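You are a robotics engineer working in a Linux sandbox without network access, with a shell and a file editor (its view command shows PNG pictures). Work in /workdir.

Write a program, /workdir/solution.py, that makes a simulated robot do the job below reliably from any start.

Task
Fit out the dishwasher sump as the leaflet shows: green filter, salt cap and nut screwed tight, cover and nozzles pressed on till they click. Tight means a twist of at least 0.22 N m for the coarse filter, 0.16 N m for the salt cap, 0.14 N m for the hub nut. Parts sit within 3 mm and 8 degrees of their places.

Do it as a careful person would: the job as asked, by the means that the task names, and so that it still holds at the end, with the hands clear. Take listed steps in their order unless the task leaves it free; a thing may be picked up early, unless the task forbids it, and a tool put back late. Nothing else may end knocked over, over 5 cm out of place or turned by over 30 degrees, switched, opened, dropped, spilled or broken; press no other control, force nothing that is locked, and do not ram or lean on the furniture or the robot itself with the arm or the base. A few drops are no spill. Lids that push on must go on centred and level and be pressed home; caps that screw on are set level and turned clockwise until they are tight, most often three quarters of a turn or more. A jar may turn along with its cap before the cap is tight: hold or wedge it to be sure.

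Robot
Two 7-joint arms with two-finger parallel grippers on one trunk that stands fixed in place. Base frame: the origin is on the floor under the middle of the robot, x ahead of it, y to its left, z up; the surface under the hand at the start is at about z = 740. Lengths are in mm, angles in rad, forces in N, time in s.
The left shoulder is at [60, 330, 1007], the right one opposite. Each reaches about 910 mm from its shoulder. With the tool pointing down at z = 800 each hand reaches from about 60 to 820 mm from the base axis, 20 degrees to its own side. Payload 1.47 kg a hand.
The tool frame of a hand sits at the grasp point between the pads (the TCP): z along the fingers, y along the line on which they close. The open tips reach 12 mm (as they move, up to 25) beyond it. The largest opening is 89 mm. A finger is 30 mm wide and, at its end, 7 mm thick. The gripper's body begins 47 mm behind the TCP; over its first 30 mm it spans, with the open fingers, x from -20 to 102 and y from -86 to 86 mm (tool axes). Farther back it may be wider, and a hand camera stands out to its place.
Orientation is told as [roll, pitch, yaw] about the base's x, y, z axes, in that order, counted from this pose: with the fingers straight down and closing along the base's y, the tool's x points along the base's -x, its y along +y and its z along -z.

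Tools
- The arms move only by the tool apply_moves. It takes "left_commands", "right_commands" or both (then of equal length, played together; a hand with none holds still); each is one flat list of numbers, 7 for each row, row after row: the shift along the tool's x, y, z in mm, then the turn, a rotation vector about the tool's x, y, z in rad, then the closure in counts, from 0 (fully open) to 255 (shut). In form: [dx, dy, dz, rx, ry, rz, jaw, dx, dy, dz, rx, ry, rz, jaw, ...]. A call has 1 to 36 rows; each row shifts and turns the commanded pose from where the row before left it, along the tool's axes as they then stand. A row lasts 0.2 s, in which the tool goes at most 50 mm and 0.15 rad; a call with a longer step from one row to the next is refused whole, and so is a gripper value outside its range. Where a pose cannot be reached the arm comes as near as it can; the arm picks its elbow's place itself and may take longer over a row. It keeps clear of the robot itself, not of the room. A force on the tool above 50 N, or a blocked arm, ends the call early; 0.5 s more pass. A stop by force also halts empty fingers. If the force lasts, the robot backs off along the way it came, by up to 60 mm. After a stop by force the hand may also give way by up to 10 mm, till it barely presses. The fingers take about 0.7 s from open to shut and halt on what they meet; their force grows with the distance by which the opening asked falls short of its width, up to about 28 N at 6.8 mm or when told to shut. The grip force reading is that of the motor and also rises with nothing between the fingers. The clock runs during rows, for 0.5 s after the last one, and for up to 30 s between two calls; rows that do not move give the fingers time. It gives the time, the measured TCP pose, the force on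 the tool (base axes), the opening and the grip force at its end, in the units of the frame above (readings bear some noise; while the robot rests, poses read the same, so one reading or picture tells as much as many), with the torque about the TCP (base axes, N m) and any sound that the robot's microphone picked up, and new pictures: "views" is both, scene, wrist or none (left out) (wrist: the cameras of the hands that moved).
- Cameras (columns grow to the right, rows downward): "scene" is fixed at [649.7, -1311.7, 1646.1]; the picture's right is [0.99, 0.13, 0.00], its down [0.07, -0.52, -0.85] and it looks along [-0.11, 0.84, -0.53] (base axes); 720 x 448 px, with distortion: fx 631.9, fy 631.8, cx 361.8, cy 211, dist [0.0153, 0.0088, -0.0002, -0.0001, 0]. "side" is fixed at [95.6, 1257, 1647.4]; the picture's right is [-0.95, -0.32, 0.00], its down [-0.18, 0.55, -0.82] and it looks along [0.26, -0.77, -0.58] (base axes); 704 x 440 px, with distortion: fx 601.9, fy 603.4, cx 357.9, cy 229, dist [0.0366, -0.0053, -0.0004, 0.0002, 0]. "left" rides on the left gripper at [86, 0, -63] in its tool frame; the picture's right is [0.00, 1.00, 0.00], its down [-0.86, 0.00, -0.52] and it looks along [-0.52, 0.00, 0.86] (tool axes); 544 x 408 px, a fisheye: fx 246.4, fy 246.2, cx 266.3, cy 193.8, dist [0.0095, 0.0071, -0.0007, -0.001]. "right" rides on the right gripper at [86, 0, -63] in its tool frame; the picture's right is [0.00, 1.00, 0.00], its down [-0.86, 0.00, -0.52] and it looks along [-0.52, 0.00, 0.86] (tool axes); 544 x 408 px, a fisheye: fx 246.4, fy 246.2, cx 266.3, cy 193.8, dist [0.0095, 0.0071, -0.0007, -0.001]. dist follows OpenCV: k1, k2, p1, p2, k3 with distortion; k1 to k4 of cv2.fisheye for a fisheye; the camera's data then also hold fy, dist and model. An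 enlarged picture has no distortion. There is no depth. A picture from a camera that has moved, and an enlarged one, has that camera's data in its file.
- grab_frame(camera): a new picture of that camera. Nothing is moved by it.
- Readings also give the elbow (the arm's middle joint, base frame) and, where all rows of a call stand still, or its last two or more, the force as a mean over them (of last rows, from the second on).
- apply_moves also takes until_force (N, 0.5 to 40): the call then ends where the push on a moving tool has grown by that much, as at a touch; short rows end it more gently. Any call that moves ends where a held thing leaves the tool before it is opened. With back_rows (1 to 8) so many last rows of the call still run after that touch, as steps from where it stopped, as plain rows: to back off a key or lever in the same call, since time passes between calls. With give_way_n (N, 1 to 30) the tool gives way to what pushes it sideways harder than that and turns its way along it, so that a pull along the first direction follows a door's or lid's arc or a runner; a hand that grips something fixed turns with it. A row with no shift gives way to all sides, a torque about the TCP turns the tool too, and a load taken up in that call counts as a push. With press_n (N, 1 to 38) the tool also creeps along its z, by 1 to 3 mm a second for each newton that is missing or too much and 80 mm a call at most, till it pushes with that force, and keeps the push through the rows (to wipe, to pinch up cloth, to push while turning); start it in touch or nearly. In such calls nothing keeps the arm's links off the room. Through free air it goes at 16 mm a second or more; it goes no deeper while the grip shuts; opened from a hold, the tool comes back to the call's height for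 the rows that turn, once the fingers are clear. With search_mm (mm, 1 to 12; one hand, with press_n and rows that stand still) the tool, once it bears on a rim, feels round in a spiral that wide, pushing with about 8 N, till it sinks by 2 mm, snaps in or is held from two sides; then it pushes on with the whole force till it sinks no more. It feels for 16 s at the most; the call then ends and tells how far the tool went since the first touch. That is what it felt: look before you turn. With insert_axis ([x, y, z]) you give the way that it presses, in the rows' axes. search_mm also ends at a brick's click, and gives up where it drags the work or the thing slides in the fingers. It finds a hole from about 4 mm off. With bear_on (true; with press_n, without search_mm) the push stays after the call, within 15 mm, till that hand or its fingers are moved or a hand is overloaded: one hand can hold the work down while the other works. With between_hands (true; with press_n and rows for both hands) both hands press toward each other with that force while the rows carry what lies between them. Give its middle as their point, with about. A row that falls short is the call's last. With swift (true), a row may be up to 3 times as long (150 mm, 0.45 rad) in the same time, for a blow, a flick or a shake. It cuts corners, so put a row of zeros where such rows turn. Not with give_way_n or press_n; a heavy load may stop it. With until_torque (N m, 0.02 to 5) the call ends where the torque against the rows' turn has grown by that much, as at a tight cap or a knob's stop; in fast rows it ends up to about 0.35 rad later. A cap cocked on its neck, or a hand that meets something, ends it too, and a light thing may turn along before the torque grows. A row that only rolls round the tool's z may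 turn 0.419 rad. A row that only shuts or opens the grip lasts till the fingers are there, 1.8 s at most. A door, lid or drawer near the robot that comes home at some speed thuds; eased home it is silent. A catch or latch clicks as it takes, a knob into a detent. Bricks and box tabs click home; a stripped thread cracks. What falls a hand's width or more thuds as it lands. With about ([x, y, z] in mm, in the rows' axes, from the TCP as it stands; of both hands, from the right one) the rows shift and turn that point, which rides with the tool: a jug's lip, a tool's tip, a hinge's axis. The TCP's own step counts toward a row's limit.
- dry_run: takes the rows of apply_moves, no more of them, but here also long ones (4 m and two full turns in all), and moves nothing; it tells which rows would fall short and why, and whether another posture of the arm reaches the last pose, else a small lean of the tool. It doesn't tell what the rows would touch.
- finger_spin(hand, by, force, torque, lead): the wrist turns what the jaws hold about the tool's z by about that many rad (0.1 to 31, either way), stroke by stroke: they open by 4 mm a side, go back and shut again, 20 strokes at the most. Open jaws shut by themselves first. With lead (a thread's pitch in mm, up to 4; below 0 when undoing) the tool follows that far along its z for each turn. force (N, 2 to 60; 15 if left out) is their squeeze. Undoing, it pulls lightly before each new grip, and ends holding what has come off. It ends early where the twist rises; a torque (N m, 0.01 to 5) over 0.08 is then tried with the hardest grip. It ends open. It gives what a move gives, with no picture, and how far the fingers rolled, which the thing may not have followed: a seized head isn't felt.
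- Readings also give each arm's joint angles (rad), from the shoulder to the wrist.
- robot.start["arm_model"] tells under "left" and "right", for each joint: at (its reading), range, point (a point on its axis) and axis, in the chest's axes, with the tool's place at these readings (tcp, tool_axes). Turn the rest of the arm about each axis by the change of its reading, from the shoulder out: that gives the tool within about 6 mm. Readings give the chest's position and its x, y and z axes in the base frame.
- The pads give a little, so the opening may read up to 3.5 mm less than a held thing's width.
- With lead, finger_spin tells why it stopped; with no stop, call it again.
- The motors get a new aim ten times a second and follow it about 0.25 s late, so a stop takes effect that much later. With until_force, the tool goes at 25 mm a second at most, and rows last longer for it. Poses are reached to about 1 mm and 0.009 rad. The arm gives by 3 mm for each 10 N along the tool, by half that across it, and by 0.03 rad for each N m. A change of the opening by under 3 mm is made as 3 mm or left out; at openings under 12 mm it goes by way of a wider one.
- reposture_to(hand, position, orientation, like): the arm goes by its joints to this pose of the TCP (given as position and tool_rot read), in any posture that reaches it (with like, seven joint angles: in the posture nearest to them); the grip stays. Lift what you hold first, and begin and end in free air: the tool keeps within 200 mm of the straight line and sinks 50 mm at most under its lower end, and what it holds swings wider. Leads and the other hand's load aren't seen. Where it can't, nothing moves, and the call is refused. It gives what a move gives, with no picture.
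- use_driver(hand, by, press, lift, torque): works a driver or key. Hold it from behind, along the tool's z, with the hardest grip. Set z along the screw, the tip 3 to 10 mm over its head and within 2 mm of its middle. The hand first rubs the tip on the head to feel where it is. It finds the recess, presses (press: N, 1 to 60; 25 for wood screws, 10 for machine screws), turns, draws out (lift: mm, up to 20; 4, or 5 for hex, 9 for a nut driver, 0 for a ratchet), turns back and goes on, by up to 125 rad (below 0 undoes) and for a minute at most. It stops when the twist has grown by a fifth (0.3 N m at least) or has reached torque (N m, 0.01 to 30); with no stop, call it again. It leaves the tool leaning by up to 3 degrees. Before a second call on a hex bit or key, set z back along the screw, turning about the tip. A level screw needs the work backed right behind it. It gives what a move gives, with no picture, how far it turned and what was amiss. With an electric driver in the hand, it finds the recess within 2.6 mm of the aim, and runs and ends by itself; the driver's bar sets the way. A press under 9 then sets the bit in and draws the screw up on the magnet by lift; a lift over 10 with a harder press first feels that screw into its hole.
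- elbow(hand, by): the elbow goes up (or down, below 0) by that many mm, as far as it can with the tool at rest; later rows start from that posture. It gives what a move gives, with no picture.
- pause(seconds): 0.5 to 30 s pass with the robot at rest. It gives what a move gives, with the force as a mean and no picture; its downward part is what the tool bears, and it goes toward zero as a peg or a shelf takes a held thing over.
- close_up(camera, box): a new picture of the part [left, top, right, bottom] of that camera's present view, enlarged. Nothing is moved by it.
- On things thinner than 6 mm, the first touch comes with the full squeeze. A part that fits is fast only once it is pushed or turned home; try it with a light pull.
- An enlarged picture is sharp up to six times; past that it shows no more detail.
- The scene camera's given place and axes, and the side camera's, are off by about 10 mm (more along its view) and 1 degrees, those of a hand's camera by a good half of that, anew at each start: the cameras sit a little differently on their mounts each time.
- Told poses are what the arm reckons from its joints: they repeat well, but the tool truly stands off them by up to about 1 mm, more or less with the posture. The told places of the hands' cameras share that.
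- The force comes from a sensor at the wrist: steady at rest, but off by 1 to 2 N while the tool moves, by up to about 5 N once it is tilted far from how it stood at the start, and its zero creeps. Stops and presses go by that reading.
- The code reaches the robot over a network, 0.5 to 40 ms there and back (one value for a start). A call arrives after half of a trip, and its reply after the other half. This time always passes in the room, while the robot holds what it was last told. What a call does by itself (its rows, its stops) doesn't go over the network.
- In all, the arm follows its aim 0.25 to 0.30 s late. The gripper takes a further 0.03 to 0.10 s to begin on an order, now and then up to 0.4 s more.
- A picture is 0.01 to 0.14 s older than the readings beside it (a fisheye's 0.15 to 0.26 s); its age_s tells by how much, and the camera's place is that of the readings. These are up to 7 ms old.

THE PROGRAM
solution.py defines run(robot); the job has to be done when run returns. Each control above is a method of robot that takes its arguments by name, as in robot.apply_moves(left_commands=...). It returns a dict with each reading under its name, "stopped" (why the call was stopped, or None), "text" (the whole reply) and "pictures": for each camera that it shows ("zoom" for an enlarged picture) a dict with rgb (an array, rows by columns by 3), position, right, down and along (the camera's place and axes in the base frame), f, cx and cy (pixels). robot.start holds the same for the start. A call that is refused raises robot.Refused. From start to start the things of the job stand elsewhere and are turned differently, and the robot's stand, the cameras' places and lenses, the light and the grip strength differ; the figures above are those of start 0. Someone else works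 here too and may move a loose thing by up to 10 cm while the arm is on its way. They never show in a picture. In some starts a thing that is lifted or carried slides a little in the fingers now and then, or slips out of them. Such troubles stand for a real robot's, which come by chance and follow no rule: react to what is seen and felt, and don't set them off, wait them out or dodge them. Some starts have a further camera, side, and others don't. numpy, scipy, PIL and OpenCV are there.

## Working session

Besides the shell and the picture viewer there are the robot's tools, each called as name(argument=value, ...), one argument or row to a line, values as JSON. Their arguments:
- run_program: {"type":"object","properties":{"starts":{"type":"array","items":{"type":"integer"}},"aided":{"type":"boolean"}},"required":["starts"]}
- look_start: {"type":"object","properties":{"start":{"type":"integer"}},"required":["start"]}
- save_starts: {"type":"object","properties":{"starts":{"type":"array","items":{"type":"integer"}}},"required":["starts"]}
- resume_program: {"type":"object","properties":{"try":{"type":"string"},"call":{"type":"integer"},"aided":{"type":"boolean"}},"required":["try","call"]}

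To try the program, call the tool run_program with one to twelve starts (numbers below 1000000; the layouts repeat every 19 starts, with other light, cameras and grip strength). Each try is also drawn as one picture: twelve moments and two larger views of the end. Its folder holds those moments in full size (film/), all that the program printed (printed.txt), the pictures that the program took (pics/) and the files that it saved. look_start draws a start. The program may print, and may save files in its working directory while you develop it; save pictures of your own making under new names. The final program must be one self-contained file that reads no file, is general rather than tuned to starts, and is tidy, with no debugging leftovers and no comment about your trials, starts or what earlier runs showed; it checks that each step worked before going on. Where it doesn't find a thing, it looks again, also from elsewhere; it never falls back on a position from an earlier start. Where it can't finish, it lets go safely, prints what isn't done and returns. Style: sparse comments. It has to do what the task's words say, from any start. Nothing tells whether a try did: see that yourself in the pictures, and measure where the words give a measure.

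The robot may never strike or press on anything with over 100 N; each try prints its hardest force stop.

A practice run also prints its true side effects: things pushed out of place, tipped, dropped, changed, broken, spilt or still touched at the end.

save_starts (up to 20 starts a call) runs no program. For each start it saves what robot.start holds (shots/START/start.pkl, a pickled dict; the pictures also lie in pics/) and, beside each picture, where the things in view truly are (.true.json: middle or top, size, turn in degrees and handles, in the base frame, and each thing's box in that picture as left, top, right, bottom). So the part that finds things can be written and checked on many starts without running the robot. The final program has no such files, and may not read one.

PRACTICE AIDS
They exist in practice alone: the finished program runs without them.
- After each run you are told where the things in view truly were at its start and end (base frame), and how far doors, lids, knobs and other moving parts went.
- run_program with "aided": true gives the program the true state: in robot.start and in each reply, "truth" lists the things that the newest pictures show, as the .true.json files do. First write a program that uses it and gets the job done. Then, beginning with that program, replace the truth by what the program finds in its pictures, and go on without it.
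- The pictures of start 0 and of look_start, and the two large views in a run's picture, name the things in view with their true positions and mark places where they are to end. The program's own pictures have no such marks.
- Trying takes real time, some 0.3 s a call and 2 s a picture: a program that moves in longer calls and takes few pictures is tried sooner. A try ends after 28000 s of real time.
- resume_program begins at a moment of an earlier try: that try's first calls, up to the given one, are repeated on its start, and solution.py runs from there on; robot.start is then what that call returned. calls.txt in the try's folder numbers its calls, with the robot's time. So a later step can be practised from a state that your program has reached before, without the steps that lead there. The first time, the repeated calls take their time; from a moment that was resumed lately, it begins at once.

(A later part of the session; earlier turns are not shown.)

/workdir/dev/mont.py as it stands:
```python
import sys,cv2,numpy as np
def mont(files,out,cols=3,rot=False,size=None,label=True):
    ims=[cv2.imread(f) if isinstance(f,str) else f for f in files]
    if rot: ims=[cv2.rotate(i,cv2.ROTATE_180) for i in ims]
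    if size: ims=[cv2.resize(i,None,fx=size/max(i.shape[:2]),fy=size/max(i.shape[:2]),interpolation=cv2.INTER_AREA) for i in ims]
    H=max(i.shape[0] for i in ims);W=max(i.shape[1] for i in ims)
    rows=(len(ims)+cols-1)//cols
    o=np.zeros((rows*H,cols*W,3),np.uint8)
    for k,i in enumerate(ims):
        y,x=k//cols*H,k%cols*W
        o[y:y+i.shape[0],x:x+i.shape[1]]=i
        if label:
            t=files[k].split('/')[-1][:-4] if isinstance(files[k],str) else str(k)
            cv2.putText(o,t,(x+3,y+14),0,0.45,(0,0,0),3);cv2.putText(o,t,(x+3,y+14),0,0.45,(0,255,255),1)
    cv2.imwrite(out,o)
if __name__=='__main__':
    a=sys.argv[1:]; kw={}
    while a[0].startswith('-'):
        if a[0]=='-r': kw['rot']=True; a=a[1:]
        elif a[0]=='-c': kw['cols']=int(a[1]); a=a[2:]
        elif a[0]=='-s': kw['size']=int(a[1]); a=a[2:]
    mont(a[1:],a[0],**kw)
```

```bash
cd /workdir; cat src/e_plan.py src/c2_spot.py
```

```text
# ---------------------------------------------------------------- planning

class Thing:
    """A thing in the room. Once it is fitted, it rides on its base."""

    def __init__(self, kind, pose):
        self.kind, self.place, self.base, self.drawn = kind, pose, None, None
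        self.lost = self.fast = False

    @property
    def pose(self):
        return self.base.pose @ self.place if self.base else self.place

    def put(self, pose, base=None):
        self.place, self.base, self.lost = base.pose.inv() @ pose if base else pose, base, False

    @property
    def centre(self):
        return self.pose(self.kind.shape.centre)

    @property
    def tilt(self):
        return angle(self.pose.axis, Z)

    def relief(self):
        corners = self.pose(self.kind.shape.corners)
        if self.drawn is None or np.abs(corners - self.drawn[0]).max() > 0.7:
            low = np.clip(corners.min(0)[:2] - CORNER, 0, EXTENT - 1).astype(int)
            high = np.clip(corners.max(0)[:2] - CORNER + 2, 1, EXTENT).astype(int)
            heights = self.kind.shape.relief(self.pose, *(np.arange(a, b) for a, b in zip(CORNER + low, CORNER + high)))
            self.drawn = corners, np.s_[low[0]:high[0], low[1]:high[1]], heights
        return self.drawn[1:]


class Terrain:
    """The height of things seen from above, on a grid of 1 mm."""

    def __init__(self, things, floor=TABLE):
        self.plain = np.full(EXTENT, floor, np.float32)
        for thing in things:
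            cells, heights = thing.relief()
            self.plain[cells] = np.maximum(self.plain[cells], heights)
        self.grown = {0: self.plain}

    def height(self, points, margin=0):
        if margin not in self.grown:
            half = round(0.42 * margin + 0.1)
            square = cv2.dilate(self.plain, np.ones((2 * half + 1,) * 2, np.uint8))
            self.grown[margin] = cv2.dilate(square, cv2.getStructuringElement(cv2.MORPH_CROSS, (3, 3)), iterations=margin - half)
        cells = np.clip(np.rint(points[..., :2] - CORNER), 0, EXTENT - 1).astype(int)
        return self.grown[margin][cells[..., 0], cells[..., 1]]

    def gap(self, points, margin):
        """How far the points stay above everything within `margin` of them."""
        return (points[..., 2] - self.height(points, margin)).min(-1)


class Stance:
    """A pose of the tool, reached from `lead` away, with the jaws at `width` and opening by `gape`.

    `leeway` is how far the fingertips may seem to dip into what is under them.
    """

    def __init__(self, tool, width, gape=0.0, cost=0.0, lead=0 * Z, leeway=0.3):
        self.tool, self.width, self.gape, self.cost, self.lead, self.leeway = tool, width, gape, cost, lead, leeway
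        self.hold, self.part, self.hand, self.joints, self.slack, self.agreement = None, None, None, None, 0.0, 0.0

    def on(self, part, cost=0.0, lead=0 * Z):
        """This hold, given in a part's frame, with the part at that pose."""
        stance = Stance(part @ self.tool, self.width, self.gape, self.cost + cost, lead, self.leeway)
        stance.hold, stance.part = self, part
        return stance

    def dearer(self, cost):
        stance = copy.copy(self)
        stance.cost += cost
        return stance

    def nets(self):
        both = [gripper_points(round(min(width, OPEN))) for width in {self.width, self.width + self.gape}]
        return [self.tool(np.concatenate(net)) for net in zip(*both)]

    def crowding(self, terrain):
        """0 in free air, more beside things, and infinite where the gripper would touch them."""
        fingers, body = self.nets()
        for lead in (0 * Z, self.lead) if self.lead.any() else (0 * Z,):
            if terrain.gap(fingers + lead, 1) < -self.leeway or terrain.gap(body + lead, 5) < 2:
                return np.inf
        return 1.0 * (terrain.gap(fingers, 5) < -0.3) + 1.0 * (terrain.gap(body, 15) < 8)


def pinch(width, point, R, offset, depth):
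    """The tool pose that has the point between the pads, `depth` behind the tips and `offset` off their middle."""
    return Pose(point - R @ [offset, 0, reach(width) - depth], R)


def upright_holds(kind, leans):
    """Ways to take a standing part from above, in its own frame."""
    if kind in NOZZLES:
        return [Stance(pinch(18, 13.5 * Z, tool_down(np.pi, 1.5), -12.5, 5.9), 18, gape, cost) for gape, cost in ((12, 0), (6, 1))]
    width, tips = kind.grip
    sites = {PLATE: [(44, np.pi / 2, width, 0)],
             SPRAY_ARM: [(0, 0, width, 0), (45, 0, 41, 1.5), (75, 0, 36.7, 3)]}.get(kind, [(0, 0, width, 0)])
    holds = []
    for (x, yaw, width, cost), lean, offset, gape, flip in itertools.product(sites, leans, (0, 7, -7), (14, 7), (1, -1)):
        rise = (PAD + offset * np.sign(lean)) * abs(np.sin(lean))
        if rise < (kind.height - tips - 2) / 2 and (flip > 0 or x):
            tool = pinch(width, np.array([flip * x, 0, tips + rise]), tool_down(yaw, lean), offset, 0)
            holds.append(Stance(tool, width, gape, cost + 8 * abs(lean) + abs(offset) / 7 + 1.2 * (gape < 14)))
    return sorted(holds, key=lambda hold: hold.cost)


def lying_holds(kind, tilt):
    """Ways to take a part that leans toward its x by `tilt`: across its waist, or a nozzle by its ends."""
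    width, height = kind.waist
    holds = []
    for side, lean, offset, depth, gape in itertools.product((0, np.pi), np.arange(-6, 7) * 0.175, (0, 6, -6, 11, -11),
                                                             (7.5, 5.5, 4), (12, 6)):
        cost = 2 * abs(lean) + abs(offset) / 8 + (7.5 - depth) / 2 + (gape < 12)
        R = turn(-tilt * Y) @ tool_down(side, lean)
        holds.append(Stance(pinch(width, height * Z, R, offset, depth), width, gape, cost))
        if kind in NOZZLES and abs(tilt - np.pi / 2) < 0.15:
            R = turn(-np.pi / 2 * Y) @ tool_down(side + np.pi / 2, lean)
            holds.append(Stance(pinch(22, 11 * Z, R, offset, depth), 22, gape, cost + 1))
    return holds


def landing(kind, hold):
    """How to let go of a held part over a flat floor, so that it rests in its usual way or else in another.

    Gives (cost, its pose over the origin), or None.
    """
    points, found = np.concatenate([net[::3] for net in hold.nets()]), []
    for (rank, tilt), sign, slant in itertools.product(enumerate(kind.tilts[:3]), (1, -1), (0, 0.15, -0.15, 0.3, -0.3, 0.42, -0.42)):
        pose = resting(kind.shape, sign * tilt + slant, 0, 0, 0, 0)
        drop = max(0.0, 1 - pose(points)[:, 2].min())
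        if drop < 6 and (pose @ hold.tool).axis[2] < -0.4:
            found.append((10 * rank + 8 * abs(slant) + 0.4 * drop, pose + drop * Z))
    return min(found, key=lambda each: each[0], default=None)


def lies(pose):
    return abs(pose.axis[2]) < 0.76


def turns_of(kind, pose, count=24):
    """The poses that a grip can't tell from this one. A lying part's x points down."""
    if lies(pose):
        return [Pose(pose.p, turn(bearing(pose.axis) * Z) @ turn(angle(pose.axis, Z) * Y))]
    return [pose.spun(a) for a in np.linspace(0, TAU, 2 if kind.folds == 2 else count, endpoint=False)]


def vantages(hand, point, distance):
    """Ways for the hand's camera to see the point: (tool pose, line of sight, lean, mm farther off than asked)."""
    outward = bearing(point - hand.shoulder)
    leans = [0 * Z, -0.6 * heading(outward + np.pi / 2)] + [0.33 * heading(outward + k * np.pi / 2) for k in range(4)]
    for lean, yaw, farther in itertools.product(leans, outward + np.arange(12) * TAU / 12, (0, 60, 140)):
        R = turn(lean) @ tool_down(yaw)
        ray = R @ turn(-0.1 * Y) @ hand.lens.mount.axis
        yield Pose(point - (distance + farther) * ray - R @ hand.lens.mount.p, R), ray, norm(lean), farther


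def unlike(ray, other):
    """The cost of a line of sight that is too near another one."""
    return 12 * max(0, 0.7 - angle(ray, other))


# ---------------------------------------------------------------- finding things

CORNER, EXTENT, CELL = np.array([120, -800]), np.array([880, 1600]), 2


class Atlas:
    """Top views of the table, put together from many pictures."""

    def __init__(self, views):
        self.views, self.layers = views, []
        self.xs, self.ys = (np.arange(low, low + size, CELL) for low, size in zip(CORNER, EXTENT))
        for view in views:
            rgb = cv2.GaussianBlur(view.rgb, (0, 0), 1.0)
            pixels = np.stack(np.meshgrid(*(np.arange(4, n, 8) for n in view.size)), -1)
            flat = pixels.reshape(-1, 2)
            weight = np.maximum(-view.rays(flat)[:, 2], 0) ** 6 * view.shows(view.at_height(flat, TABLE))
            weight = cv2.resize(weight.reshape(pixels.shape[:2]), rgb.shape[1::-1])
            weight *= np.interp(np.median(rgb, axis=2), [240, 252], [1, 0.1])
            self.layers.append((rgb, weight.astype(np.float32), view.shares))

    def table(self):
        """The cells of the table's top, whose ends are taken from its front half."""
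        mint = ndimage.binary_opening(self.level("mint", TABLE)[0] > 0.5, iterations=8)
        rows, table = np.flatnonzero(mint.sum(1) > 60), np.zeros_like(mint)
        if len(rows):
            columns = np.flatnonzero(mint[rows[0]:rows[0] + 175].sum(0) > 12)
            table[rows[0]:rows[-1], columns[0]:columns[-1]] = True
        return table

    def level(self, colour, z):
        """For each cell at the height z: how surely it has this colour, and its edge as (cos, sin) of twice its angle."""
        size = (len(self.ys), len(self.xs))
        sums, weights = np.zeros((3, *size[::-1]), np.float32), 0.003
        for view, (rgb, weight, shares) in zip(self.views, self.layers):
            plane = np.c_[CELL * Y, CELL * X, [self.xs[0], self.ys[0], z] - view.camera.p]
            warp = np.array([[view.f, 0, view.centre[0]], [0, view.f, view.centre[1]], [0, 0, 1]]) @ view.camera.R.T @ plane
            layers = 16 * np.sqrt(rgb + np.float32(8)), weight, shares.get(colour, shares["mint"]) / np.float32(255)
            tones, weight, share = (cv2.warpPerspective(layer, warp, size, flags=cv2.INTER_LINEAR | cv2.WARP_INVERSE_MAP)
                                    for layer in layers)
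            ahead = warp[2, 0] * np.arange(size[0]) + warp[2, 1] * np.arange(size[1])[:, None] + warp[2, 2] > 0
            weight = cv2.erode(weight, None) * ahead
            gx, gy = cv2.Sobel(tones, -1, 0, 1) / 8, cv2.Sobel(tones, -1, 1, 0) / 8
            xx, yy, xy = (gx * gx).sum(2), (gy * gy).sum(2), (gx * gy).sum(2)
            if colour == "print":
                share = (1 - share) * (0.6 + (xx + yy) / (xx + yy + 30))
            sums += weight * np.array([share, (xx - yy) / (xx + yy + 30), 2 * xy / (xx + yy + 30)])
            weights = weights + weight
        return sums / weights

    def places(self, kind, floor, allowed, count):
        """Where colour and edges are most like the kind seen from above: (likeness, x, y, yaw)."""
        shape = Shape(kind.shape.solids, kind.shape.rims, step=1)
        rest = resting(shape, kind.tilts[0], 0, 0, 0, 0)
        span = CELL * np.arange(-int(shape.radius / CELL) - 6, int(shape.radius / CELL) + 7)
        relief = shape.relief(rest, span, span)
        height, body = np.median(relief[relief > 0]), relief > 0
        fringe = ndimage.binary_dilation(body, iterations=4) & ~ndimage.binary_dilation(body)
        points, tangents = shape.edges(rest.local(1e4 * Z + X))
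        points, tangents = rest(points), tangents @ rest.R.T
        kept = np.abs(points[:, 2] - height) < 10
        if kind is LEAFLET:
            fringe[span > -30], kept = False, kept & (points[:, 0] < -49)
        doubled = 2 * np.arctan2(tangents[kept, 0], -tangents[kept, 1])
        kernels = [body / body.sum() - fringe / fringe.sum()] + [
            np.histogram2d(*points[kept, :2].T, 2 * [np.r_[span, span[-1] + CELL] - CELL / 2], weights=part)[0] / kept.sum()
            for part in (np.cos(doubled), np.sin(doubled))]
        share, cos, sin = self.level(kind.colour, floor + height)
        yaws = np.arange(-0.8, 0.8, 0.03) if kind is LEAFLET else np.arange(0, np.pi, min(0.1, 6 / shape.radius))
        best, turned, found = np.full_like(share, -1), np.zeros_like(share), []
        for yaw in yaws if shape.radius > 60 else [0.0]:
            spin = cv2.getRotationMatrix2D(((len(span) - 1) / 2,) * 2, np.degrees(yaw), 1)
            blob, u, v = (cv2.warpAffine(kernel.astype(np.float32), spin, kernel.shape) for kernel in kernels)
            c, s = np.cos(2 * yaw), np.sin(2 * yaw)
            likeness = cv2.filter2D(share, -1, blob) + cv2.filter2D(cos, -1, c * u - s * v) + cv2.filter2D(sin, -1, s * u + c * v)
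            better = allowed & (likeness > best)
            best[better], turned[better] = likeness[better], yaw
        for _ in range(count):
            i, j = np.unravel_index(best.argmax(), best.shape)
            found.append((float(best[i, j]), self.xs[i], self.ys[j], float(turned[i, j])))
            best[np.hypot(self.xs[:, None] - self.xs[i], self.ys - self.ys[j]) < 0.8 * shape.radius] = -1
        return found


def resting(shape, tilt, yaw, x, y, floor):
    """The pose in which a shape leans toward yaw by tilt, with its middle over (x, y) and its foot on the floor."""
    R = turn(yaw * Z) @ turn(tilt * Y)
    return Pose([*([x, y] - (R @ shape.centre)[:2]), floor - min(0, (shape.points @ R[2]).min())], R)


def rest_poses(kind, x, y, yaw, floor, tilts):
    """First guesses for a thing at this place: level or propped on an edge, and in its other ways of lying."""
    if kind in FIXTURES:
        return [resting(kind.shape, 0, yaw + half, x, y, floor) for half in (0, np.pi)[:1 if kind is LEAFLET else 2]]
    spins = [yaw] if kind.shape.radius > 60 else np.arange(0, TAU / kind.folds - 0.1, 0.36) if kind.folds else [0.0]
    prop, poses = min(0.3, 6 / kind.shape.radius), []
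    for tilt in tilts:
        for lean, way in ([(tilt, way) for way in np.arange(10) * TAU / 10] if 0 < tilt < 3 else
                          [(tilt, 0)] + [(tilt + prop, way) for way in np.arange(4) * TAU / 4]):
            poses += [resting(kind.shape, lean, way, x, y, floor).spun(spin - way * bool(kind.folds)) for spin in spins]
    return poses


def best_fit(kind, poses, views, known, finest):
    """Fits from each first guess roughly, and from the best of them finely: (pose, score)."""
    def scored(pose, views, spreads):
        pose, agreement = fit(kind.shape, pose, views, spreads, known)
        overlap = np.mean([view.overlap(kind, pose) for view in views]) if kind in STEPS else 1
        return pose, agreement * min(1, overlap / 0.22) + 0.5 * overlap

    spreads = (10, 8, 6, 5, 4, 3, 2, 1.5) if kind is SUMP else (4, 3, 2, 1.5)
    rough = sorted((scored(pose, views[:2], spreads) for pose in poses), key=lambda each: -each[1])
    return max((scored(pose, views, np.geomspace(2, finest, 7)) for pose, _ in rough[:3]), key=lambda each: each[1])


def facing(views, point, count):
    """The views that show the point from most nearly above."""
    showing = [view for view in views if view.shows(point[None])[0]]
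    return sorted(showing or views, key=lambda view: unit(point - view.camera.p)[2])[:count]
```

```bash
cd /workdir && cat src/c_vision.py; sed -n 95,223p src/a_geom.py
```

```text
# ---------------------------------------------------------------- fitting shapes to pictures

# ln(green / red), ln(green / blue) and their spread
COLOURS = {"red": (-0.9, 0.3, 0.22), "orange": (-0.5, 0.65, 0.14), "yellow": (-0.11, 0.68, 0.12),
           "wood": (-0.1, 0.29, 0.1), "grey": (-0.03, 0.07, 0.065), "mint": (0.125, 0.165, 0.06),
           "green": (0.43, 0.22, 0.12), "teal": (0.75, 0.05, 0.14), "blue": (0.45, -0.35, 0.16)}

# search widths of a fine fit in mm; the agreement of a thing that is seen; the scores of a likely and of a sure find
FINE, SEEN, LIKELY, SURE = (1.5, 1, 0.7, 0.5, 0.4, 0.3, 0.3), 0.28, 0.56, 0.9


def chroma(rgb):
    tones = np.log(cv2.GaussianBlur(rgb.astype(np.float32), (0, 0), 1.0) + 8)
    return tones[..., 1:2] - tones[..., ::2]


def table_tone(views):
    """The table's colour in these pictures: that of the greenest wide area."""
    tones = np.concatenate([chroma(view.rgb)[::6, ::6].reshape(-1, 2) for view in views])
    low, high = np.percentile(tones[:, 0], [70, 90])
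    return np.median(tones[(tones[:, 0] >= low) & (tones[:, 0] <= high)], 0).tolist()


def colour_shares(rgb, table):
    """How surely (0 to 255) each pixel has each colour, once the cast that shows on the table is taken out."""
    a, b = np.moveaxis(chroma(rgb) - np.float32(table) + np.float32(COLOURS["mint"][:2]), -1, 0)
    odds = {name: (1 + ((a - p) ** 2 + (b - q) ** 2) / (2 * s) ** 2) ** -4 for name, (p, q, s) in COLOURS.items()}
    total = sum(odds.values())
    return {name: (255 * odd / total + 0.5).astype(np.uint8) for name, odd in odds.items()}


class View:
    """An enlarged hand-camera picture; `blinds` are the (shape, pose) of things that may stand in its way."""

    def __init__(self, picture, tool, lens, blinds):
        self.tool, self.lens, self.blinds = tool, lens, blinds
        self.f, self.centre = picture["f"], np.array([picture["cx"], picture["cy"]])
        self.rgb = np.ascontiguousarray(picture["rgb"])
        self.size = np.array(self.rgb.shape[1::-1])

    @property
    def camera(self):
        return self.tool @ self.lens.mount

    def shares(self):
        return colour_shares(self.rgb, self.lens.table)

    def project(self, points):
        q = self.camera.local(points)
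        return self.f * q[..., :2] / np.maximum(q[..., 2:], 1.0) + self.centre

    def rays(self, pixels):
        q = (np.asarray(pixels, float) - self.centre) / self.f
        return unit(np.concatenate([q, np.ones_like(q[..., :1])], -1) @ self.camera.R.T)

    def at_height(self, pixels, z):
        rays, eye = self.rays(pixels), self.camera.p
        return eye + rays * (z - eye[2]) / np.minimum(rays[..., 2:], -1e-3)

    def shows(self, points):
        pixels = self.project(points)
        seen = (pixels > 4).all(1) & (pixels < self.size - 5).all(1)
        for shape, pose in self.blinds:
            if seen.any():
                seen[seen] = ~shape.hides(pose.local(points[seen]), pose.local(self.camera.p))
        return seen

    def edges(self, shape, pose):
        points, tangents = shape.edges(pose.local(self.camera.p))
        seen = self.shows(pose(points))
        return points[seen], tangents[seen]

    def overlap(self, kind, pose):
        """How well the kind's outline covers the pixels of its colour round about, from 0 to 1."""
        centre, eye = pose(kind.shape.centre), self.camera.p
        span = np.linspace(-1, 1, 22) * (kind.shape.radius + 4)
        points = centre + np.array(list(itertools.product(span, span, [0]))) @ swing(Z, centre - eye).T
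        points = points[self.shows(points)]
        if len(points) < 30:
            return 0.0
        inside = np.isfinite(kind.shape.first_hit(pose.local(eye), unit(points - eye) @ pose.R))
        share = self.shares[kind.colour][tuple(np.rint(self.project(points)).astype(int).T[::-1])] / 255
        return float((share * inside).sum() / (np.maximum(share, inside).sum() + 1))

    @functools.lru_cache(12)
    def tones(self, stride):
        return cv2.GaussianBlur(16 * np.sqrt(self.rgb.astype(np.float32) + 8), (0, 0), 0.75 * stride)

    def sample(self, pixels, stride):
        return cv2.remap(self.tones(stride), pixels.astype(np.float32), None, cv2.INTER_LINEAR, borderMode=cv2.BORDER_REPLICATE)

    def match(self, points, tangents, spread):
        """For each edge point: the way to the likeliest edge in the picture, in mm, and how sure that is."""
        camera = self.camera
        q, t = camera.local(points), tangents @ camera.R
        flat = q[:, :2] / q[:, 2:]
        along = unit(t[:, :2] - flat * t[:, 2:])
        across = along[:, ::-1] * [1, -1]
        slope = np.c_[across, -(across * flat).sum(1)] * self.f / q[:, 2:]
        scale = np.linalg.norm(slope, axis=1)
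        span = 2.5 * spread * scale.mean()
        stride = 1 if span < 14 else 2 if span < 36 else 4
        steps = np.arange(-int(max(4, span / stride)) - 2, int(max(4, span / stride)) + 3) * stride
        line = (self.f * flat + self.centre)[:, None] + steps[:, None] * across[:, None]
        profile = sum(self.sample(line + k * stride * along[:, None], stride) for k in (-2, 0, 2)) / 3
        rise = np.linalg.norm(profile[:, 2:] - profile[:, :-2], axis=2) / 2
        before, here, after = rise[:, :-2], rise[:, 1:-1], rise[:, 2:]
        finer = np.clip(0.5 * (before - after) / np.minimum(before - 2 * here + after, -1e-6), -0.5, 0.5)
        offsets = (steps[2:-2] + stride * finer) / scale[:, None]
        belief = ((here >= before) & (here > after)) * here ** 2 / (here ** 2 + 16) * np.exp(-(offsets / spread) ** 2 / 2)
        best = np.arange(len(points)), belief.argmax(1)
        return offsets[best], belief[best], (slope / scale[:, None]) @ camera.R.T


def doubt(shift, twist, axes=np.eye(3)):
    """The information in a pose that is known to within these mm and rad along the given axes."""
    both = np.kron(np.eye(2), axes)
    return both @ np.diag(1 / np.r_[np.broadcast_to(shift, 3), np.broadcast_to(twist, 3)] ** 2) @ both.T


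def fit(shape, pose, views, spreads, known=None, guess=None, lens=None):
    """Moves a shape onto its edges in the views, and with `lens` the camera's mount too: (pose, agreement)."""
    known, guess = doubt(30, 0.6) if known is None else known, guess or pose
    drawn, agreement = None, 0.0
    for spread in spreads:
        centre = pose(shape.centre)
        if drawn is None or norm(centre - drawn(shape.centre)) > 3 or norm(turn_of(pose.R @ drawn.R.T)) > 0.04:
            drawn, edges = pose, [view.edges(shape, pose) for view in views]
        H, b = np.eye(12), np.zeros(12)
        H[:6, :6] = known
        b[:6] = known @ np.r_[guess(shape.centre) - centre, turn_of(guess.R @ pose.R.T)]
        if lens:
            back = lens.mount.inv() @ lens.told
            H[6:, 6:] = doubt(6, 0.012)
            b[6:] = H[6:, 6:] @ np.r_[back.p, turn_of(back.R)]
        beliefs = []
        for view, (points, tangents) in zip(views, edges):
            if len(points) < 8:
                continue
            points = pose(points)
            offsets, belief, normals = view.match(points, tangents @ pose.R.T, spread)
            J = np.c_[normals, np.cross(points - centre, normals), np.zeros((len(points), 6))]
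            if lens:
                inner = normals @ view.camera.R
                J[:, 6:] = -np.c_[inner, np.cross(view.camera.local(points), inner)]
            weights = belief * min(1, 60 / len(points)) / (0.4 * spread) ** 2
            H += J.T @ (J * weights[:, None])
            b += J.T @ (weights * offsets)
            beliefs.append(belief)
        if not beliefs:
            return pose, 0.0
        step = np.linalg.solve(H, b)
        pose = pose.turned(turn(step[3:6]), centre) + step[:3]
        if lens:
            lens.mount = lens.mount @ Pose(step[6:9], turn(step[9:]))
        agreement = float(np.concatenate(beliefs).mean())
    return pose, agreement
def segment(a, b, step):
    a, b = np.asarray(a, float), np.asarray(b, float)
    n = max(1, int(norm(b - a) / step + 0.37))
    return a + np.outer((np.arange(n) + 0.5) / n, b - a), np.tile(unit(b - a), (n, 1))


def circle(at, r, step):
    a = np.linspace(0, TAU, max(12, int(TAU * r / step)), endpoint=False)
    ring = np.c_[np.cos(a), np.sin(a), 0 * a]
    return np.asarray(at, float) + r * ring, np.cross(Z, ring)


class Turned:
    """A solid of revolution, from its (radius, height) outline."""

    def __init__(self, outline, at=(0, 0, 0)):
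        self.outline, self.at = np.array(outline, float), np.array(at, float)
        r, low, high = self.outline[:, 0].max(), self.outline[:, 1].min(), self.outline[:, 1].max()
        self.bounds = self.at + [[-r, -r, low], [r, r, high]]

    def first_hit(self, starts, rays):
        (r, z), (dr, dz) = self.outline.T, (np.roll(self.outline, -1, 0) - self.outline).T
        ox, oy, oz = (starts - self.at).T[..., None]
        ux, uy, uz = rays.T[..., None]
        m, n = dz * r + dr * (oz - z), dr * uz
        a = dz ** 2 * (ux ** 2 + uy ** 2) - n ** 2 + 1e-12
        b = dz ** 2 * (ox * ux + oy * uy) - m * n
        root = np.sqrt(np.maximum(b * b - a * (dz ** 2 * (ox ** 2 + oy ** 2) - m ** 2), 0))
        t = np.stack([(-b - root) / a, (-b + root) / a])
        across, up = np.hypot(ox + t * ux, oy + t * uy) - r, oz + t * uz - z
        share = (across * dr + up * dz) / (dr ** 2 + dz ** 2)
        real = (t > 0) & (share >= 0) & (share <= 1) & (np.abs(across * dz - up * dr) < 0.01)
        return np.where(real, t, np.inf).min((0, 2))

    def creases(self, step):
        return [circle(self.at + z * Z, r, step) for r, z in self.outline if r > 0]

    def limbs(self, eye, step):
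        e = eye - self.at
        found = []
        for (r1, z1), (r2, z2) in zip(self.outline, self.outline[1:]):
            if z2 - z1 < 1.5 or min(r1, r2) == 0:
                continue
            c = (r1 + (r2 - r1) / (z2 - z1) * (e[2] - z1)) / (np.hypot(e[0], e[1]) + 1e-9)
            for side in (-1, 1) if abs(c) < 0.97 else ():
                u = heading(bearing(e) + side * np.arccos(c))
                found.append(segment(self.at + r1 * u + z1 * Z, self.at + r2 * u + z2 * Z, step / 2))
        return found


class Slab:
    """A convex, anticlockwise polygon extruded along z; `posts` if its upright edges are sharp."""

    def __init__(self, outline, bottom, top, posts=True):
        self.outline, self.bottom, self.top, self.posts = np.array(outline, float), bottom, top, posts
        self.bounds = np.array([[*self.outline.min(0), bottom], [*self.outline.max(0), top]])
        corners = np.c_[self.outline, np.zeros(len(self.outline))]
        sides = unit(np.cross(np.roll(corners, -1, 0) - corners, Z))
        self.normals = np.r_[sides, [Z, -Z]]
        self.offsets = np.r_[(sides * corners).sum(1), top, -bottom]

    def first_hit(self, starts, rays):
        slope = rays @ self.normals.T + 1e-12
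        t = (self.offsets - starts @ self.normals.T) / slope
        enter, leave = np.where(slope < 0, t, 0).max(1), np.where(slope > 0, t, np.inf).min(1)
        return np.where(leave > enter, enter, np.inf)

    def creases(self, step):
        found = []
        for a, b in zip(self.outline, np.roll(self.outline, -1, 0)):
            found += [segment([*a, z], [*b, z], step) for z in (self.bottom, self.top)]
            if self.posts and self.top - self.bottom > 3:
                found.append(segment([*a, self.bottom], [*a, self.top], step))
        return found

    def limbs(self, eye, step):
        return []


def block(centre, size, bottom, top, yaw=0.0):
    corners = np.array([[-1, -1], [1, -1], [1, 1], [-1, 1]]) * np.array(size) / 2 + centre
    return Slab(corners @ turn(yaw * Z)[:2, :2].T, bottom, top)


class Shape:
    """A union of solids, with the edges that a camera sees of it.

    `rims` are (x, y, z, r) of holes, and `bulk` are rough solids that only take up room.
    """

    def __init__(self, solids, rims=(), step=2.0, bulk=()):
        self.solids, self.rims, self.bulk, self.step = solids, rims, list(bulk), step
        lines = [line for solid in solids for line in solid.creases(step)]
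        lines += [circle(rim[:3], rim[3], step / 2) for rim in rims]
        self.points, self.tangents = (np.concatenate(part) for part in zip(*lines))
        self.centre = (self.points.min(0) + self.points.max(0)) / 2
        self.radius = float(np.linalg.norm(self.points - self.centre, axis=1).max())
        extent = np.concatenate([self.points] + [solid.bounds for solid in solids + self.bulk])
        self.corners = np.array(list(itertools.product(*zip(extent.min(0), extent.max(0)))))

    def first_hit(self, starts, rays):
        nearest = np.full(len(rays), np.inf)
        starts = np.broadcast_to(starts, rays.shape)
        for solid in self.solids + self.bulk:
            off = solid.bounds.mean(0) - starts
            miss = (off ** 2).sum(1) - np.maximum((off * rays).sum(1), 0) ** 2
            near = miss < ((solid.bounds[1] - solid.bounds[0]) ** 2).sum() / 4
            if near.any():
                nearest[near] = np.minimum(nearest[near], solid.first_hit(starts[near], rays[near]))
        return nearest

    def hides(self, points, eye):
        reach = np.linalg.norm(points - eye, axis=1)
        return self.first_hit(eye, (points - eye) / reach[:, None]) < reach - 0.4

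    def relief(self, pose, xs, ys):
        """The height of its top over a grid; -inf beside it."""
        sky = pose.p[2] + 1000
        starts = np.stack(np.meshgrid(xs, ys, [sky], indexing="ij"), -1).reshape(-1, 3)
        depths = [self.first_hit(pose.local(some), np.tile(-pose.R[2], (len(some), 1)))
                  for some in np.array_split(starts, len(starts) // 8000 + 1)]
        return sky - np.concatenate(depths).reshape(len(xs), -1)

    def edges(self, eye):
        lines = [(self.points, self.tangents)]
        lines += [line for solid in self.solids for line in solid.limbs(eye, self.step)]
        points, tangents = (np.concatenate(part) for part in zip(*lines))
        seen = ~self.hides(points, eye) & (np.abs((unit(points - eye) * tangents).sum(1)) < 0.95)
        return points[seen], tangents[seen]
```

```bash
cd /workdir && awk '/DROPPED hub nut/{f=1} f' runs/057_start142/log.txt | grep -v "^ *[0-9]* *[0-9.]*  *\. [lr] \(apply\|repos\).*w [0-9.]* $" | grep -v "fit#.* spot\|sight_arm\|settings" | cut -c1-210 | head -120
```

```text
 757  953.7   DROPPED hub nut f 0.88 [576.06 129.87 899.81] tilt 0.2>-158 yaw 22.6
 758  954.8   ! SETBACK in insert the hub nut slipped from the fingers
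 758  954.8 > withdraw 
 759  956.2 > regain 
 766  965.1     fit#132 regain sump v [129, 130] score 0.41 [538.87 149.11 739.6 ] tilt 0.0>17 yaw -91.0 moved [ 0.18  0.47 -0.62] [-0.    0.01 -0.63]
 766  965.1 > search hub nut
 772  973.6 > study left hub nut
 781  993.0     fit#140 study hub nut v [133, 134] score 0.45 [719.09 240.95 770.84] tilt 129.6>-156 yaw 28.5 moved [0.14 1.95 2.95] [ 1.22 -7.7   2.58]
 781  993.0     fit#141 study hub nut v [133, 134] score 0.46 [710.18 241.11 756.92] tilt 73.5>6 yaw 3.3 moved [ 4.51  5.37 -3.6 ] [-65.73 -21.66 151.73]
 781  993.0     fit#142 study hub nut v [133, 134] score 0.51 [722.43 245.68 749.32] tilt 22.2>-129 yaw -109.4 moved [ 7.22  6.82 -6.05] [-78.96  66.47  30.56]
 781  993.0 < study False cpu 1.1
 781  993.0 > survey 
 839 1059.7 < survey  cpu 4.3
 839 1059.7 > study right hub nut
 846 1075.3     fit#158 study hub nut v [153, 154] score 0.01 [ 892.53 -184.43  751.25] tilt 31.2>-94 yaw -86.7 moved [ -1.62   0.84 -10.78] [-50.28   3.85  14.07]
 846 1075.3     fit#159 study hub nut v [153, 154] score 0.01 [ 895.39 -182.97  755.75] tilt 69.3>-120 yaw -133.6 moved [ -2.16  -0.07 -10.3 ] [ -8.98   9.77 -15.41]
 846 1075.3     fit#160 study hub nut v [153, 154] score 0.01 [ 895.58 -182.26  758.48] tilt 59.8>-109 yaw -121.8 moved [-0.56  0.61 -6.38] [-18.51  12.86  -5.95]
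 846 1075.3 < study False cpu 1.0
 846 1075.3 > study left hub nut
 858 1093.8     fit#161 study hub nut v [155, 156] score 0.44 [613.28  40.83 796.7 ] tilt 14.1>135 yaw -1.3 moved [-2.5  -0.48  0.7 ] [-30.86  -5.95  90.35]
 858 1093.8     fit#162 study hub nut v [155, 156] score 0.44 [614.9   44.22 795.68] tilt 24.8>-86 yaw -112.5 moved [ 0.7  -1.83 -0.81] [ 11.79  12.56 -14.29]
 858 1093.8     fit#163 study hub nut v [155, 156] score 0.48 [611.57  38.73 793.82] tilt 20.1>131 yaw 6.1 moved [-4.63 -1.9  -2.42] [-37.46  -3.92  96.61]
 858 1093.8 < study False cpu 1.4
 858 1093.8 > study left hub nut
 866 1105.7     fit#164 study hub nut v [157, 158] score 0.49 [465.73  46.67 790.98] tilt 21.4>-161 yaw -4.6 moved [1.13 5.17 5.75] [  1.46 -21.68  -3.82]
 866 1105.7     fit#165 study hub nut v [157, 158] score 0.42 [465.78  40.05 784.13] tilt 10.2>-167 yaw -1.1 moved [ 2.57 -0.82 -0.67] [ -3.65 -11.66  -1.02]
 866 1105.7     fit#166 study hub nut v [157, 158] score 0.51 [462.3   54.12 797.91] tilt 14.6>-86 yaw 90.1 moved [ 0.62 11.54 12.97] [  8.96 -16.69  89.17]
 866 1105.7 < study False cpu 1.4
 866 1105.7   ! SETBACK in search the hub nut was not found
 866 1105.7 > withdraw 
 867 1108.1 > regain 
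 873 1117.3     fit#167 regain sump v [159, 160] score 0.46 [538.71 148.95 740.14] tilt 0.0>61 yaw -91.0 moved [-0.13 -0.11  0.54] [-0.03  0.02  0.01]
 873 1117.3 > search hub nut
 879 1131.2 > study right hub nut
 888 1147.4     fit#176 study hub nut v [163, 164] score 0.07 [658.6  -83.34 734.85] tilt 3.9>-51 yaw -84.2 moved [  6.38  -8.42 -16.3 ] [ 44.2   -7.87 -80.43]
 888 1147.4     fit#177 study hub nut v [163, 164] score 0.10 [668.42 -88.86 746.33] tilt 67.2>175 yaw 169.6 moved [  8.51 -12.85  -9.7 ] [-100.74   46.21  109.03]
 888 1147.4     fit#178 study hub nut v [163, 164] score 0.12 [658.48 -89.67 745.38] tilt 5.0>69 yaw 179.0 moved [  6.16 -13.69  -5.78] [  25.26  -63.1  -164.94]
 888 1147.4 < study False cpu 1.3
 888 1147.4 > survey 
 946 1217.2 < survey  cpu 4.7
 946 1217.2 > study right hub nut
 955 1236.5     fit#194 study hub nut v [183, 184] score 0.01 [ 898.69 -184.56  760.83] tilt 70.0>-130 yaw -127.8 moved [ 2.93 -2.32 -4.76] [-10.99   4.09 -24.77]
 955 1236.5     fit#195 study hub nut v [183, 184] score 0.01 [ 898.69 -184.56  760.83] tilt 70.0>-130 yaw -127.8 moved [ 2.93 -2.32 -4.76] [-10.99   4.09 -24.77]
 955 1236.5     fit#196 study hub nut v [183, 184] score 0.01 [ 898.69 -184.56  760.83] tilt 70.0>-130 yaw -127.8 moved [ 2.93 -2.32 -4.76] [-10.99   4.09 -24.77]
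 955 1236.5 < study False cpu 1.2
 955 1236.5 > study left hub nut
 964 1254.7     fit#197 study hub nut v [185, 186] score 0.48 [466.05  47.96 792.56] tilt 21.6>-156 yaw 13.5 moved [1.36 6.83 7.7 ] [ 22.19  -9.96 -72.56]
 964 1254.7     fit#198 study hub nut v [185, 186] score 0.37 [460.39  40.41 818.23] tilt 97.6>76 yaw -115.5 moved [ 0.32  8.19 24.87] [-95.75  16.15  -9.66]
 964 1254.7     fit#199 study hub nut v [185, 186] score 0.52 [466.13  51.35 795.95] tilt 19.1>179 yaw 179.9 moved [ 1.5  11.5  11.21] [-16.53 -12.4   90.48]
 964 1254.7 < study False cpu 1.5
 964 1254.7 > study left hub nut
 974 1270.2     fit#200 study hub nut v [187, 188] score 0.54 [612.45  51.42 796.79] tilt 24.8>-125 yaw -65.7 moved [-0.74  8.97  8.66] [  16.31   26.84 -153.92]
 974 1270.2     fit#201 study hub nut v [187, 188] score 0.58 [609.14  49.39 808.69] tilt 69.5>86 yaw 99.1 moved [-1.55 17.15 16.1 ] [-72.53   0.65   4.21]
 974 1270.2     fit#202 study hub nut v [187, 188] score 0.60 [611.98  50.42 797.82] tilt 14.0>132 yaw -12.4 moved [-0.57 12.16 10.19] [  -6.63  -17.12 -103.1 ]
 974 1270.2 < study True cpu 1.4
 974 1270.2 < search None cpu 18.1
 974 1270.2 > dislodge hub nut 
 974 1270.2 > detour hub nut 
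 974 1270.2 > turn_arm 1.8325232077709883 0.2
 974 1270.2 > regain 
 981 1285.2     fit#203 regain sump v [189, 190] score 0.48 [538.54 148.95 740.14] tilt 0.0>-17 yaw -90.9 moved [-0.11 -0.02 -0.  ] [0.01 0.04 0.08]
 989 1304.8 > regain 
 996 1314.3     fit#206 regain sump v [191, 192] score 0.50 [538.55 148.92 740.33] tilt 0.1>13 yaw -91.2 moved [ 0.12 -0.    0.19] [-0.02  0.07 -0.26]
1004 1330.7 > regain 
1011 1338.2     fit#209 regain sump v [193, 194] score 0.47 [538.75 149.07 740.19] tilt 0.1>72 yaw -90.9 moved [ 0.23  0.24 -0.14] [-0.06  0.02  0.25]
1011 1338.2 < turn_arm None cpu 5.2
1011 1338.2 > detour hub nut 
1011 1338.2 > drag hub nut
1011 1338.2 < drag False cpu 0.3
1011 1338.2   ! SETBACK in dislodge no way was found to take the hub nut
1011 1338.2 > withdraw 
1011 1338.2 > regain 
1017 1351.4     fit#212 regain sump v [195, 196] score 0.48 [538.15 148.81 740.28] tilt 0.1>6 yaw -90.9 moved [-0.41 -0.24  0.09] [-0.01  0.12  0.02]
1017 1351.4 > study left hub nut
1023 1360.7     fit#214 study hub nut v [197, 198] score 0.36 [615.25  52.08 799.58] tilt 10.7>-172 yaw 12.4 moved [ 3.1  -0.    1.86] [ 7.31  0.8  26.21]
1023 1360.7     fit#215 study hub nut v [197, 198] score 0.35 [615.27  51.69 799.31] tilt 10.3>175 yaw -12.2 moved [ 3.15 -0.04  1.6 ] [ 9.22 -0.81  1.98]
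1023 1360.7     fit#216 study hub nut v [197, 198] score 0.38 [614.04  52.66 802.84] tilt 9.7>-21 yaw 0.8 moved [4.61 0.32 5.14] [13.78 19.19 13.33]
1023 1360.7 < study False cpu 1.3
1023 1360.7 > search hub nut
1029 1370.5 > study left hub nut
1038 1383.4     fit#223 study hub nut v [201, 202] score 0.01 [588.98 319.54 756.15] tilt 54.0>-122 yaw -135.1 moved [-0.93 -1.36 -1.26] [3.22 1.05 3.59]
1038 1383.4     fit#224 study hub nut v [201, 202] score 0.02 [583.6  303.64 757.82] tilt 81.1>76 yaw 56.8 moved [-0.89 -4.12 -3.06] [ -19.08  -35.41 -151.43]
1038 1383.4     fit#225 study hub nut v [201, 202] score 0.02 [585.73 315.18 754.05] tilt 10.5>-155 yaw -179.4 moved [-2.04 -0.86 -0.2 ] [-17.75  39.51 -43.09]
1038 1383.4 < study False cpu 1.1
1038 1383.4 > survey 
1095 1454.5 < survey  cpu 4.6
1095 1454.5 > study left hub nut
1106 1476.8     fit#241 study hub nut v [221, 222] score 0.44 [753.64 731.57 754.49] tilt 140.1>-90 yaw 94.8 moved [ 7.47  5.31 -7.84] [11.85  0.31 -0.26]
1106 1476.8     fit#242 study hub nut v [221, 222] score 0.44 [753.64 731.57 754.49] tilt 140.1>-90 yaw 94.8 moved [ 7.47  5.31 -7.84] [11.85  0.31 -0.26]
1106 1476.8     fit#243 study hub nut v [221, 222] score 0.44 [753.64 731.57 754.49] tilt 140.1>-90 yaw 94.8 moved [ 7.47  5.31 -7.84] [11.85  0.31 -0.26]
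1106 1476.8 < study False cpu 1.1
1106 1476.8 > study right hub nut
1116 1493.0     fit#244 study hub nut v [223, 224] score 0.01 [ 892.27 -182.85  758.92] tilt 61.5>-114 yaw -88.5 moved [-0.39 -1.23 -5.54] [-23.11  -5.41  -4.3 ]
1116 1493.0     fit#245 study hub nut v [223, 224] score 0.01 [ 892.27 -182.85  758.92] tilt 61.5>-114 yaw -88.5 moved [-0.39 -1.23 -5.54] [-23.11  -5.41  -4.3 ]
1116 1493.0     fit#246 study hub nut v [223, 224] score 0.01 [ 892.27 -182.85  758.92] tilt 61.5>-114 yaw -88.5 moved [-0.39 -1.23 -5.54] [-23.11  -5.41  -4.3 ]
1116 1493.0 < study False cpu 1.0
1116 1493.0 > study left hub nut
1125 1510.2     fit#247 study hub nut v [225, 226] score 0.51 [603.68  37.31 800.36] tilt 22.0>-40 yaw 1.3 moved [-2.19 -0.49  8.36] [7.99 3.59 1.07]
1125 1510.2     fit#248 study hub nut v [225, 226] score 0.49 [606.11  37.78 793.7 ] tilt 19.4>-62 yaw -15.3 moved [-0.83 -0.44  1.83] [  7.71  -0.94 -15.25]
1125 1510.2     fit#249 study hub nut v [225, 226] score 0.51 [602.13  36.98 802.2 ] tilt 31.1>-26 yaw 0.8 moved [-2.34 -0.71  9.64] [ 7.09 14.88  0.01]
1125 1510.2 < study False cpu 1.5
1125 1510.2   ! SETBACK in search the hub nut was not found
1125 1510.2 > withdraw 
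1126 1512.5 > regain 
1132 1521.4     fit#250 regain sump v [227, 228] score 0.53 [538.47 148.79 739.97] tilt 0.1>6 yaw -91.0 moved [ 0.46 -0.01 -0.3 ] [-0.01  0.09 -0.03]
1132 1521.4 > search hub nut
1138 1534.0 > study left hub nut
1147 1549.4     fit#258 study hub nut v [231, 232] score 0.01 [811.53 336.34 730.49] tilt 3.8>80 yaw 0.1 moved [  0.2   -0.05 -19.39] [-68.76 -81.64  56.04]
1147 1549.4     fit#259 study hub nut v [231, 232] score 0.01 [817.08 336.53 759.64] tilt 75.2>175 yaw 176.2 moved [-2.05  0.22  3.82] [ -21.91   20.76 -107.07]
1147 1549.4     fit#260 study hub nut v [231, 232] score 0.01 [811.79 335.84 730.2 ] tilt 4.2>80 yaw -3.8 moved [  0.48  -0.5  -19.68] [-71.44 -78.88  53.59]
1147 1549.4 < study False cpu 1.6
1147 1549.4 > survey 
1205 1634.3 < survey  cpu 5.7
1205 1634.3 > study right hub nut
1211 1649.4     fit#276 study hub nut v [251, 252] score 0.22 [ 715.07 -144.66  749.59] tilt 23.6>-102 yaw 0.9 moved [-3.04 -2.28  1.24] [ 7.02 -9.82  2.05]
1211 1649.4     fit#277 study hub nut v [251, 252] score 0.19 [ 713.44 -146.16  752.49] tilt 16.0>-91 yaw -2.3 moved [-4.04 -2.85  4.5 ] [-0.09 -3.82 -1.27]
1211 1649.4     fit#278 study hub nut v [251, 252] score 0.19 [ 712.84 -148.07  747.94] tilt 12.1>-92 yaw 0.2 moved [-4.67 -4.24  0.08] [-3.86 -4.78  1.38]
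1211 1649.4 < study False cpu 1.3
1211 1649.4 > study left hub nut
1220 1668.9     fit#279 study hub nut v [253, 254] score 0.51 [611.4   39.09 793.44] tilt 18.6>114 yaw 11.3 moved [-0.35  1.95 -5.82] [-18.32 -39.46 -97.1 ]
```

```bash
cd /workdir && tail -75 runs/057_start142/log.txt | grep -v "fit#.* spot\|sight_arm\|settings" | cut -c1-230; ./py dev/mont.py -c 3 -s 420 /tmp/m.png runs/057_start142/v129.jpg runs/057_start142/v130.jpg runs/057_start142/v131.jpg runs/057_start142/v132.jpg runs/057_start142/v195.jpg runs/057_start142/v196.jpg
```

```text
1386 1947.2       . l repos 0  [ 504.9  112.  1086.9] F [-0.4 -1.3 -0.6] Tz 0.11 w 88.7 
1389 1949.9       . l repos 0  [ 634.4   30.7 1073.4] F [-0.2 -1.6 -0.5] Tz 0.13 w 88.7 
1392 1952.9       . l repos 0  [ 441.9  275.1 1066.1] F [ 0.4 -1.6 -0.8] Tz 0.07 w 88.7 
1393 1955.5       . l repos 0  [ 249.9  520.3 1059.6] F [ 0.2 -0.7 -0.5] Tz -0.01 w 88.7 
1394 1959.5       . r repos 0  [ 322.1 -631.1 1084.3] F [0.8 0.8 1.2] Tz -0.08 w 88.3 
1397 1964.4       . r repos 0  [ 550.6 -446.5 1092.6] F [1.4 1.2 0.9] Tz 0.01 w 88.3 
1400 1967.6       . r repos 0  [ 569.2 -382.9 1046.9] F [0.8 1.2 0.9] Tz -0.02 w 88.3 
1403 1972.3       . r repos 0  [ 659.8 -216.2 1086. ] F [1.7 0.9 1.3] Tz -0.09 w 88.3 
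1406 1976.6       . r repos 0  [ 523.5 -391.1 1091.9] F [0.8 1.3 1.5] Tz -0.07 w 88.3 
1409 1980.7       . r repos 0  [ 299.6 -408.  1086.7] F [1.4 0.5 1. ] Tz -0.04 w 88.3 
1412 1984.3       . r repos 0  [ 278.2  -44.2 1092.7] F [0.8 1.3 0.8] Tz 0.03 w 88.3 
1415 1987.2       . r repos 0  [ 485.   -34.5 1092.1] F [1.3 1.3 0.2] Tz 0.04 w 88.3 
1418 1990.9       . r repos 0  [ 632.8  -28.4 1086.5] F [1.9 0.9 0.9] Tz -0.04 w 88.3 
1420 1992.0 < survey  cpu 5.1
1420 1992.0 > study right hub nut
1421 2001.9       . r repos 0  [ 836.5 -241.5 1021.2] F [1.5 0.8 0.7] Tz -0.04 w 88.3 
1422 2004.2       . r apply 5  [ 837.1 -240.9  896.7] F [1.6 0.7 0.9] Tz -0.04 w 88.3 
1425 2006.5       . r apply 2  [ 836.6 -241.4  963.1] F [1.5 0.8 0.1] Tz -0.04 w 88.3 
1426 2009.4       . r repos 0  [ 786.9 -203.1  988. ] F [14.6  0.  25.2] Tz -0.28 w 88.0 heard: thud
1427 2011.2       . r repos 0  [ 772.6 -179.9 1006.1] F [2.4 0.9 2.9] Tz -0.01 w 88.3 stops so far: 1, the hardest at 50 N / stopped (right hand): the force on the tool passed its limit at 50 N (the readings are from after the sto
1427 2011.2   ! SETBACK in study the right arm was stopped on its way
1427 2011.2   ! SETBACK in search the right arm was stopped on its way
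1427 2011.2 > withdraw 
1427 2011.2 > regain 
1428 2013.1       . r repos 0  [ 511.5 -350.6 1033.8] F [0.9 1.1 1.5] Tz -0.09 w 88.3 stops so far: 1, the hardest at 50 N
1429 2014.8       . r repos 0  [ 249.8 -520.9 1061.1] F [1.1 1.2 0.9] Tz -0.03 w 88.3 stops so far: 1, the hardest at 50 N
1430 2016.6       . l repos 0  [ 325.9  311.8 1027.4] F [ 0.6 -0.8 -0.2] Tz 0.01 w 88.7 stops so far: 1, the hardest at 50 N
1431 2018.0       . l repos 0  [401.5 104.2 995. ] F [ 0.1 -0.8 -0.1] Tz 0.03 w 88.7 stops so far: 1, the hardest at 50 N
1432 2019.2       . pause stops so far: 1, the hardest at 50 N
1434 2022.0       . l repos 0  [ 635.6  111.2 1022.3] F [ 0.3 -0.6 -0.4] Tz 0.0 w 88.7 stops so far: 1, the hardest at 50 N
1435 2023.2       . pause stops so far: 1, the hardest at 50 N
1436 2023.2     fit#347 regain sump v [313, 314] score 0.47 [538.42 148.85 740.13] tilt 0.0>27 yaw -91.1 moved [0.11 0.03 0.12] [-0.02  0.04 -0.04]
1436 2023.2 > study right hub nut
1437 2027.0       . l repos 0  [ 442.3  315.6 1040.9] F [ 0.2 -0.4 -0.1] Tz 0.0 w 88.7 stops so far: 1, the hardest at 50 N
1438 2029.5       . l repos 0  [ 249.7  520.1 1059.7] F [ 0.2 -0.5 -0.2] Tz 0.0 w 88.7 stops so far: 1, the hardest at 50 N
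1439 2034.3       . r repos 0  [ 521.9 -379.8  964.1] F [0.9 1.2 1.6] Tz -0.09 w 88.3 stops so far: 1, the hardest at 50 N
1440 2037.4       . r repos 0  [ 792.6 -237.9  867.9] F [1.4 0.8 0.7] Tz -0.04 w 88.3 stops so far: 1, the hardest at 50 N
1441 2038.5       . pause stops so far: 1, the hardest at 50 N
1443 2040.0       . r apply 3  [ 792.5 -238.4  963.1] F [1.6 0.3 0.5] Tz -0.01 w 88.3 stops so far: 1, the hardest at 50 N
1444 2046.0       . r repos 0  [ 735.4 -163.3  978.4] F [11.2  2.4 18.1] Tz -2.8 w 86.8 stops so far: 1, the hardest at 50 N
1445 2047.0       . r apply 5  [ 741.3 -166.5  970.7] F [1.7 1.4 0.3] Tz -0.04 w 88.3 stops so far: 2, the hardest at 72 N / stopped in row 3 (right hand): the force on the tool passed its limit at 72 N (the readings are from afte
1445 2047.0   ! SETBACK in study the right hand was stopped on its way
1445 2047.0 > withdraw 
1445 2047.0 > regain 
1446 2048.5       . r repos 0  [ 619.4 -256.4  995.5] F [2.7 0.5 3.7] Tz -0.24 w 88.7 stops so far: 2, the hardest at 72 N
1447 2049.8       . r repos 0  [ 495.7 -343.9 1015.8] F [0.3 1.5 1.1] Tz -0.06 w 88.3 stops so far: 2, the hardest at 72 N
1448 2051.2       . r repos 0  [ 249.8 -520.8 1060.6] F [0.5 1.4 0.8] Tz -0.04 w 88.3 stops so far: 2, the hardest at 72 N
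1449 2052.8       . l repos 0  [ 342.9  325.5 1040.7] F [ 0.  -0.7 -0.1] Tz 0.0 w 88.7 stops so far: 2, the hardest at 72 N
1450 2054.9       . l repos 0  [ 434.6  133.8 1022.6] F [ 0.1 -0.6  0. ] Tz 0.0 w 88.7 stops so far: 2, the hardest at 72 N
1451 2056.0       . pause stops so far: 2, the hardest at 72 N
1453 2059.5       . l repos 0  [ 554.4   45.9 1022.6] F [ 0.2 -0.6  0.2] Tz 0.01 w 88.7 stops so far: 2, the hardest at 72 N
1454 2060.7       . pause stops so far: 2, the hardest at 72 N
1455 2060.7     fit#349 regain sump v [316, 317] score 0.44 [531.95 152.54 739.9 ] tilt 0.0>8 yaw -93.7 moved [-6.41  3.7  -0.23] [-0.01  0.04 -2.6 ]
1455 2060.7 > withdraw 
1456 2063.8       . l repos 0  [ 401.7  283.2 1041.1] F [ 0.3 -0.5  0.1] Tz 0.01 w 88.7 stops so far: 2, the hardest at 72 N
1457 2066.0       . l repos 0  [ 249.6  520.4 1060.1] F [ 0.3 -0.6 -0.1] Tz 0.0 w 88.7 stops so far: 2, the hardest at 72 N
1457 2066.0 END cpu 282
```

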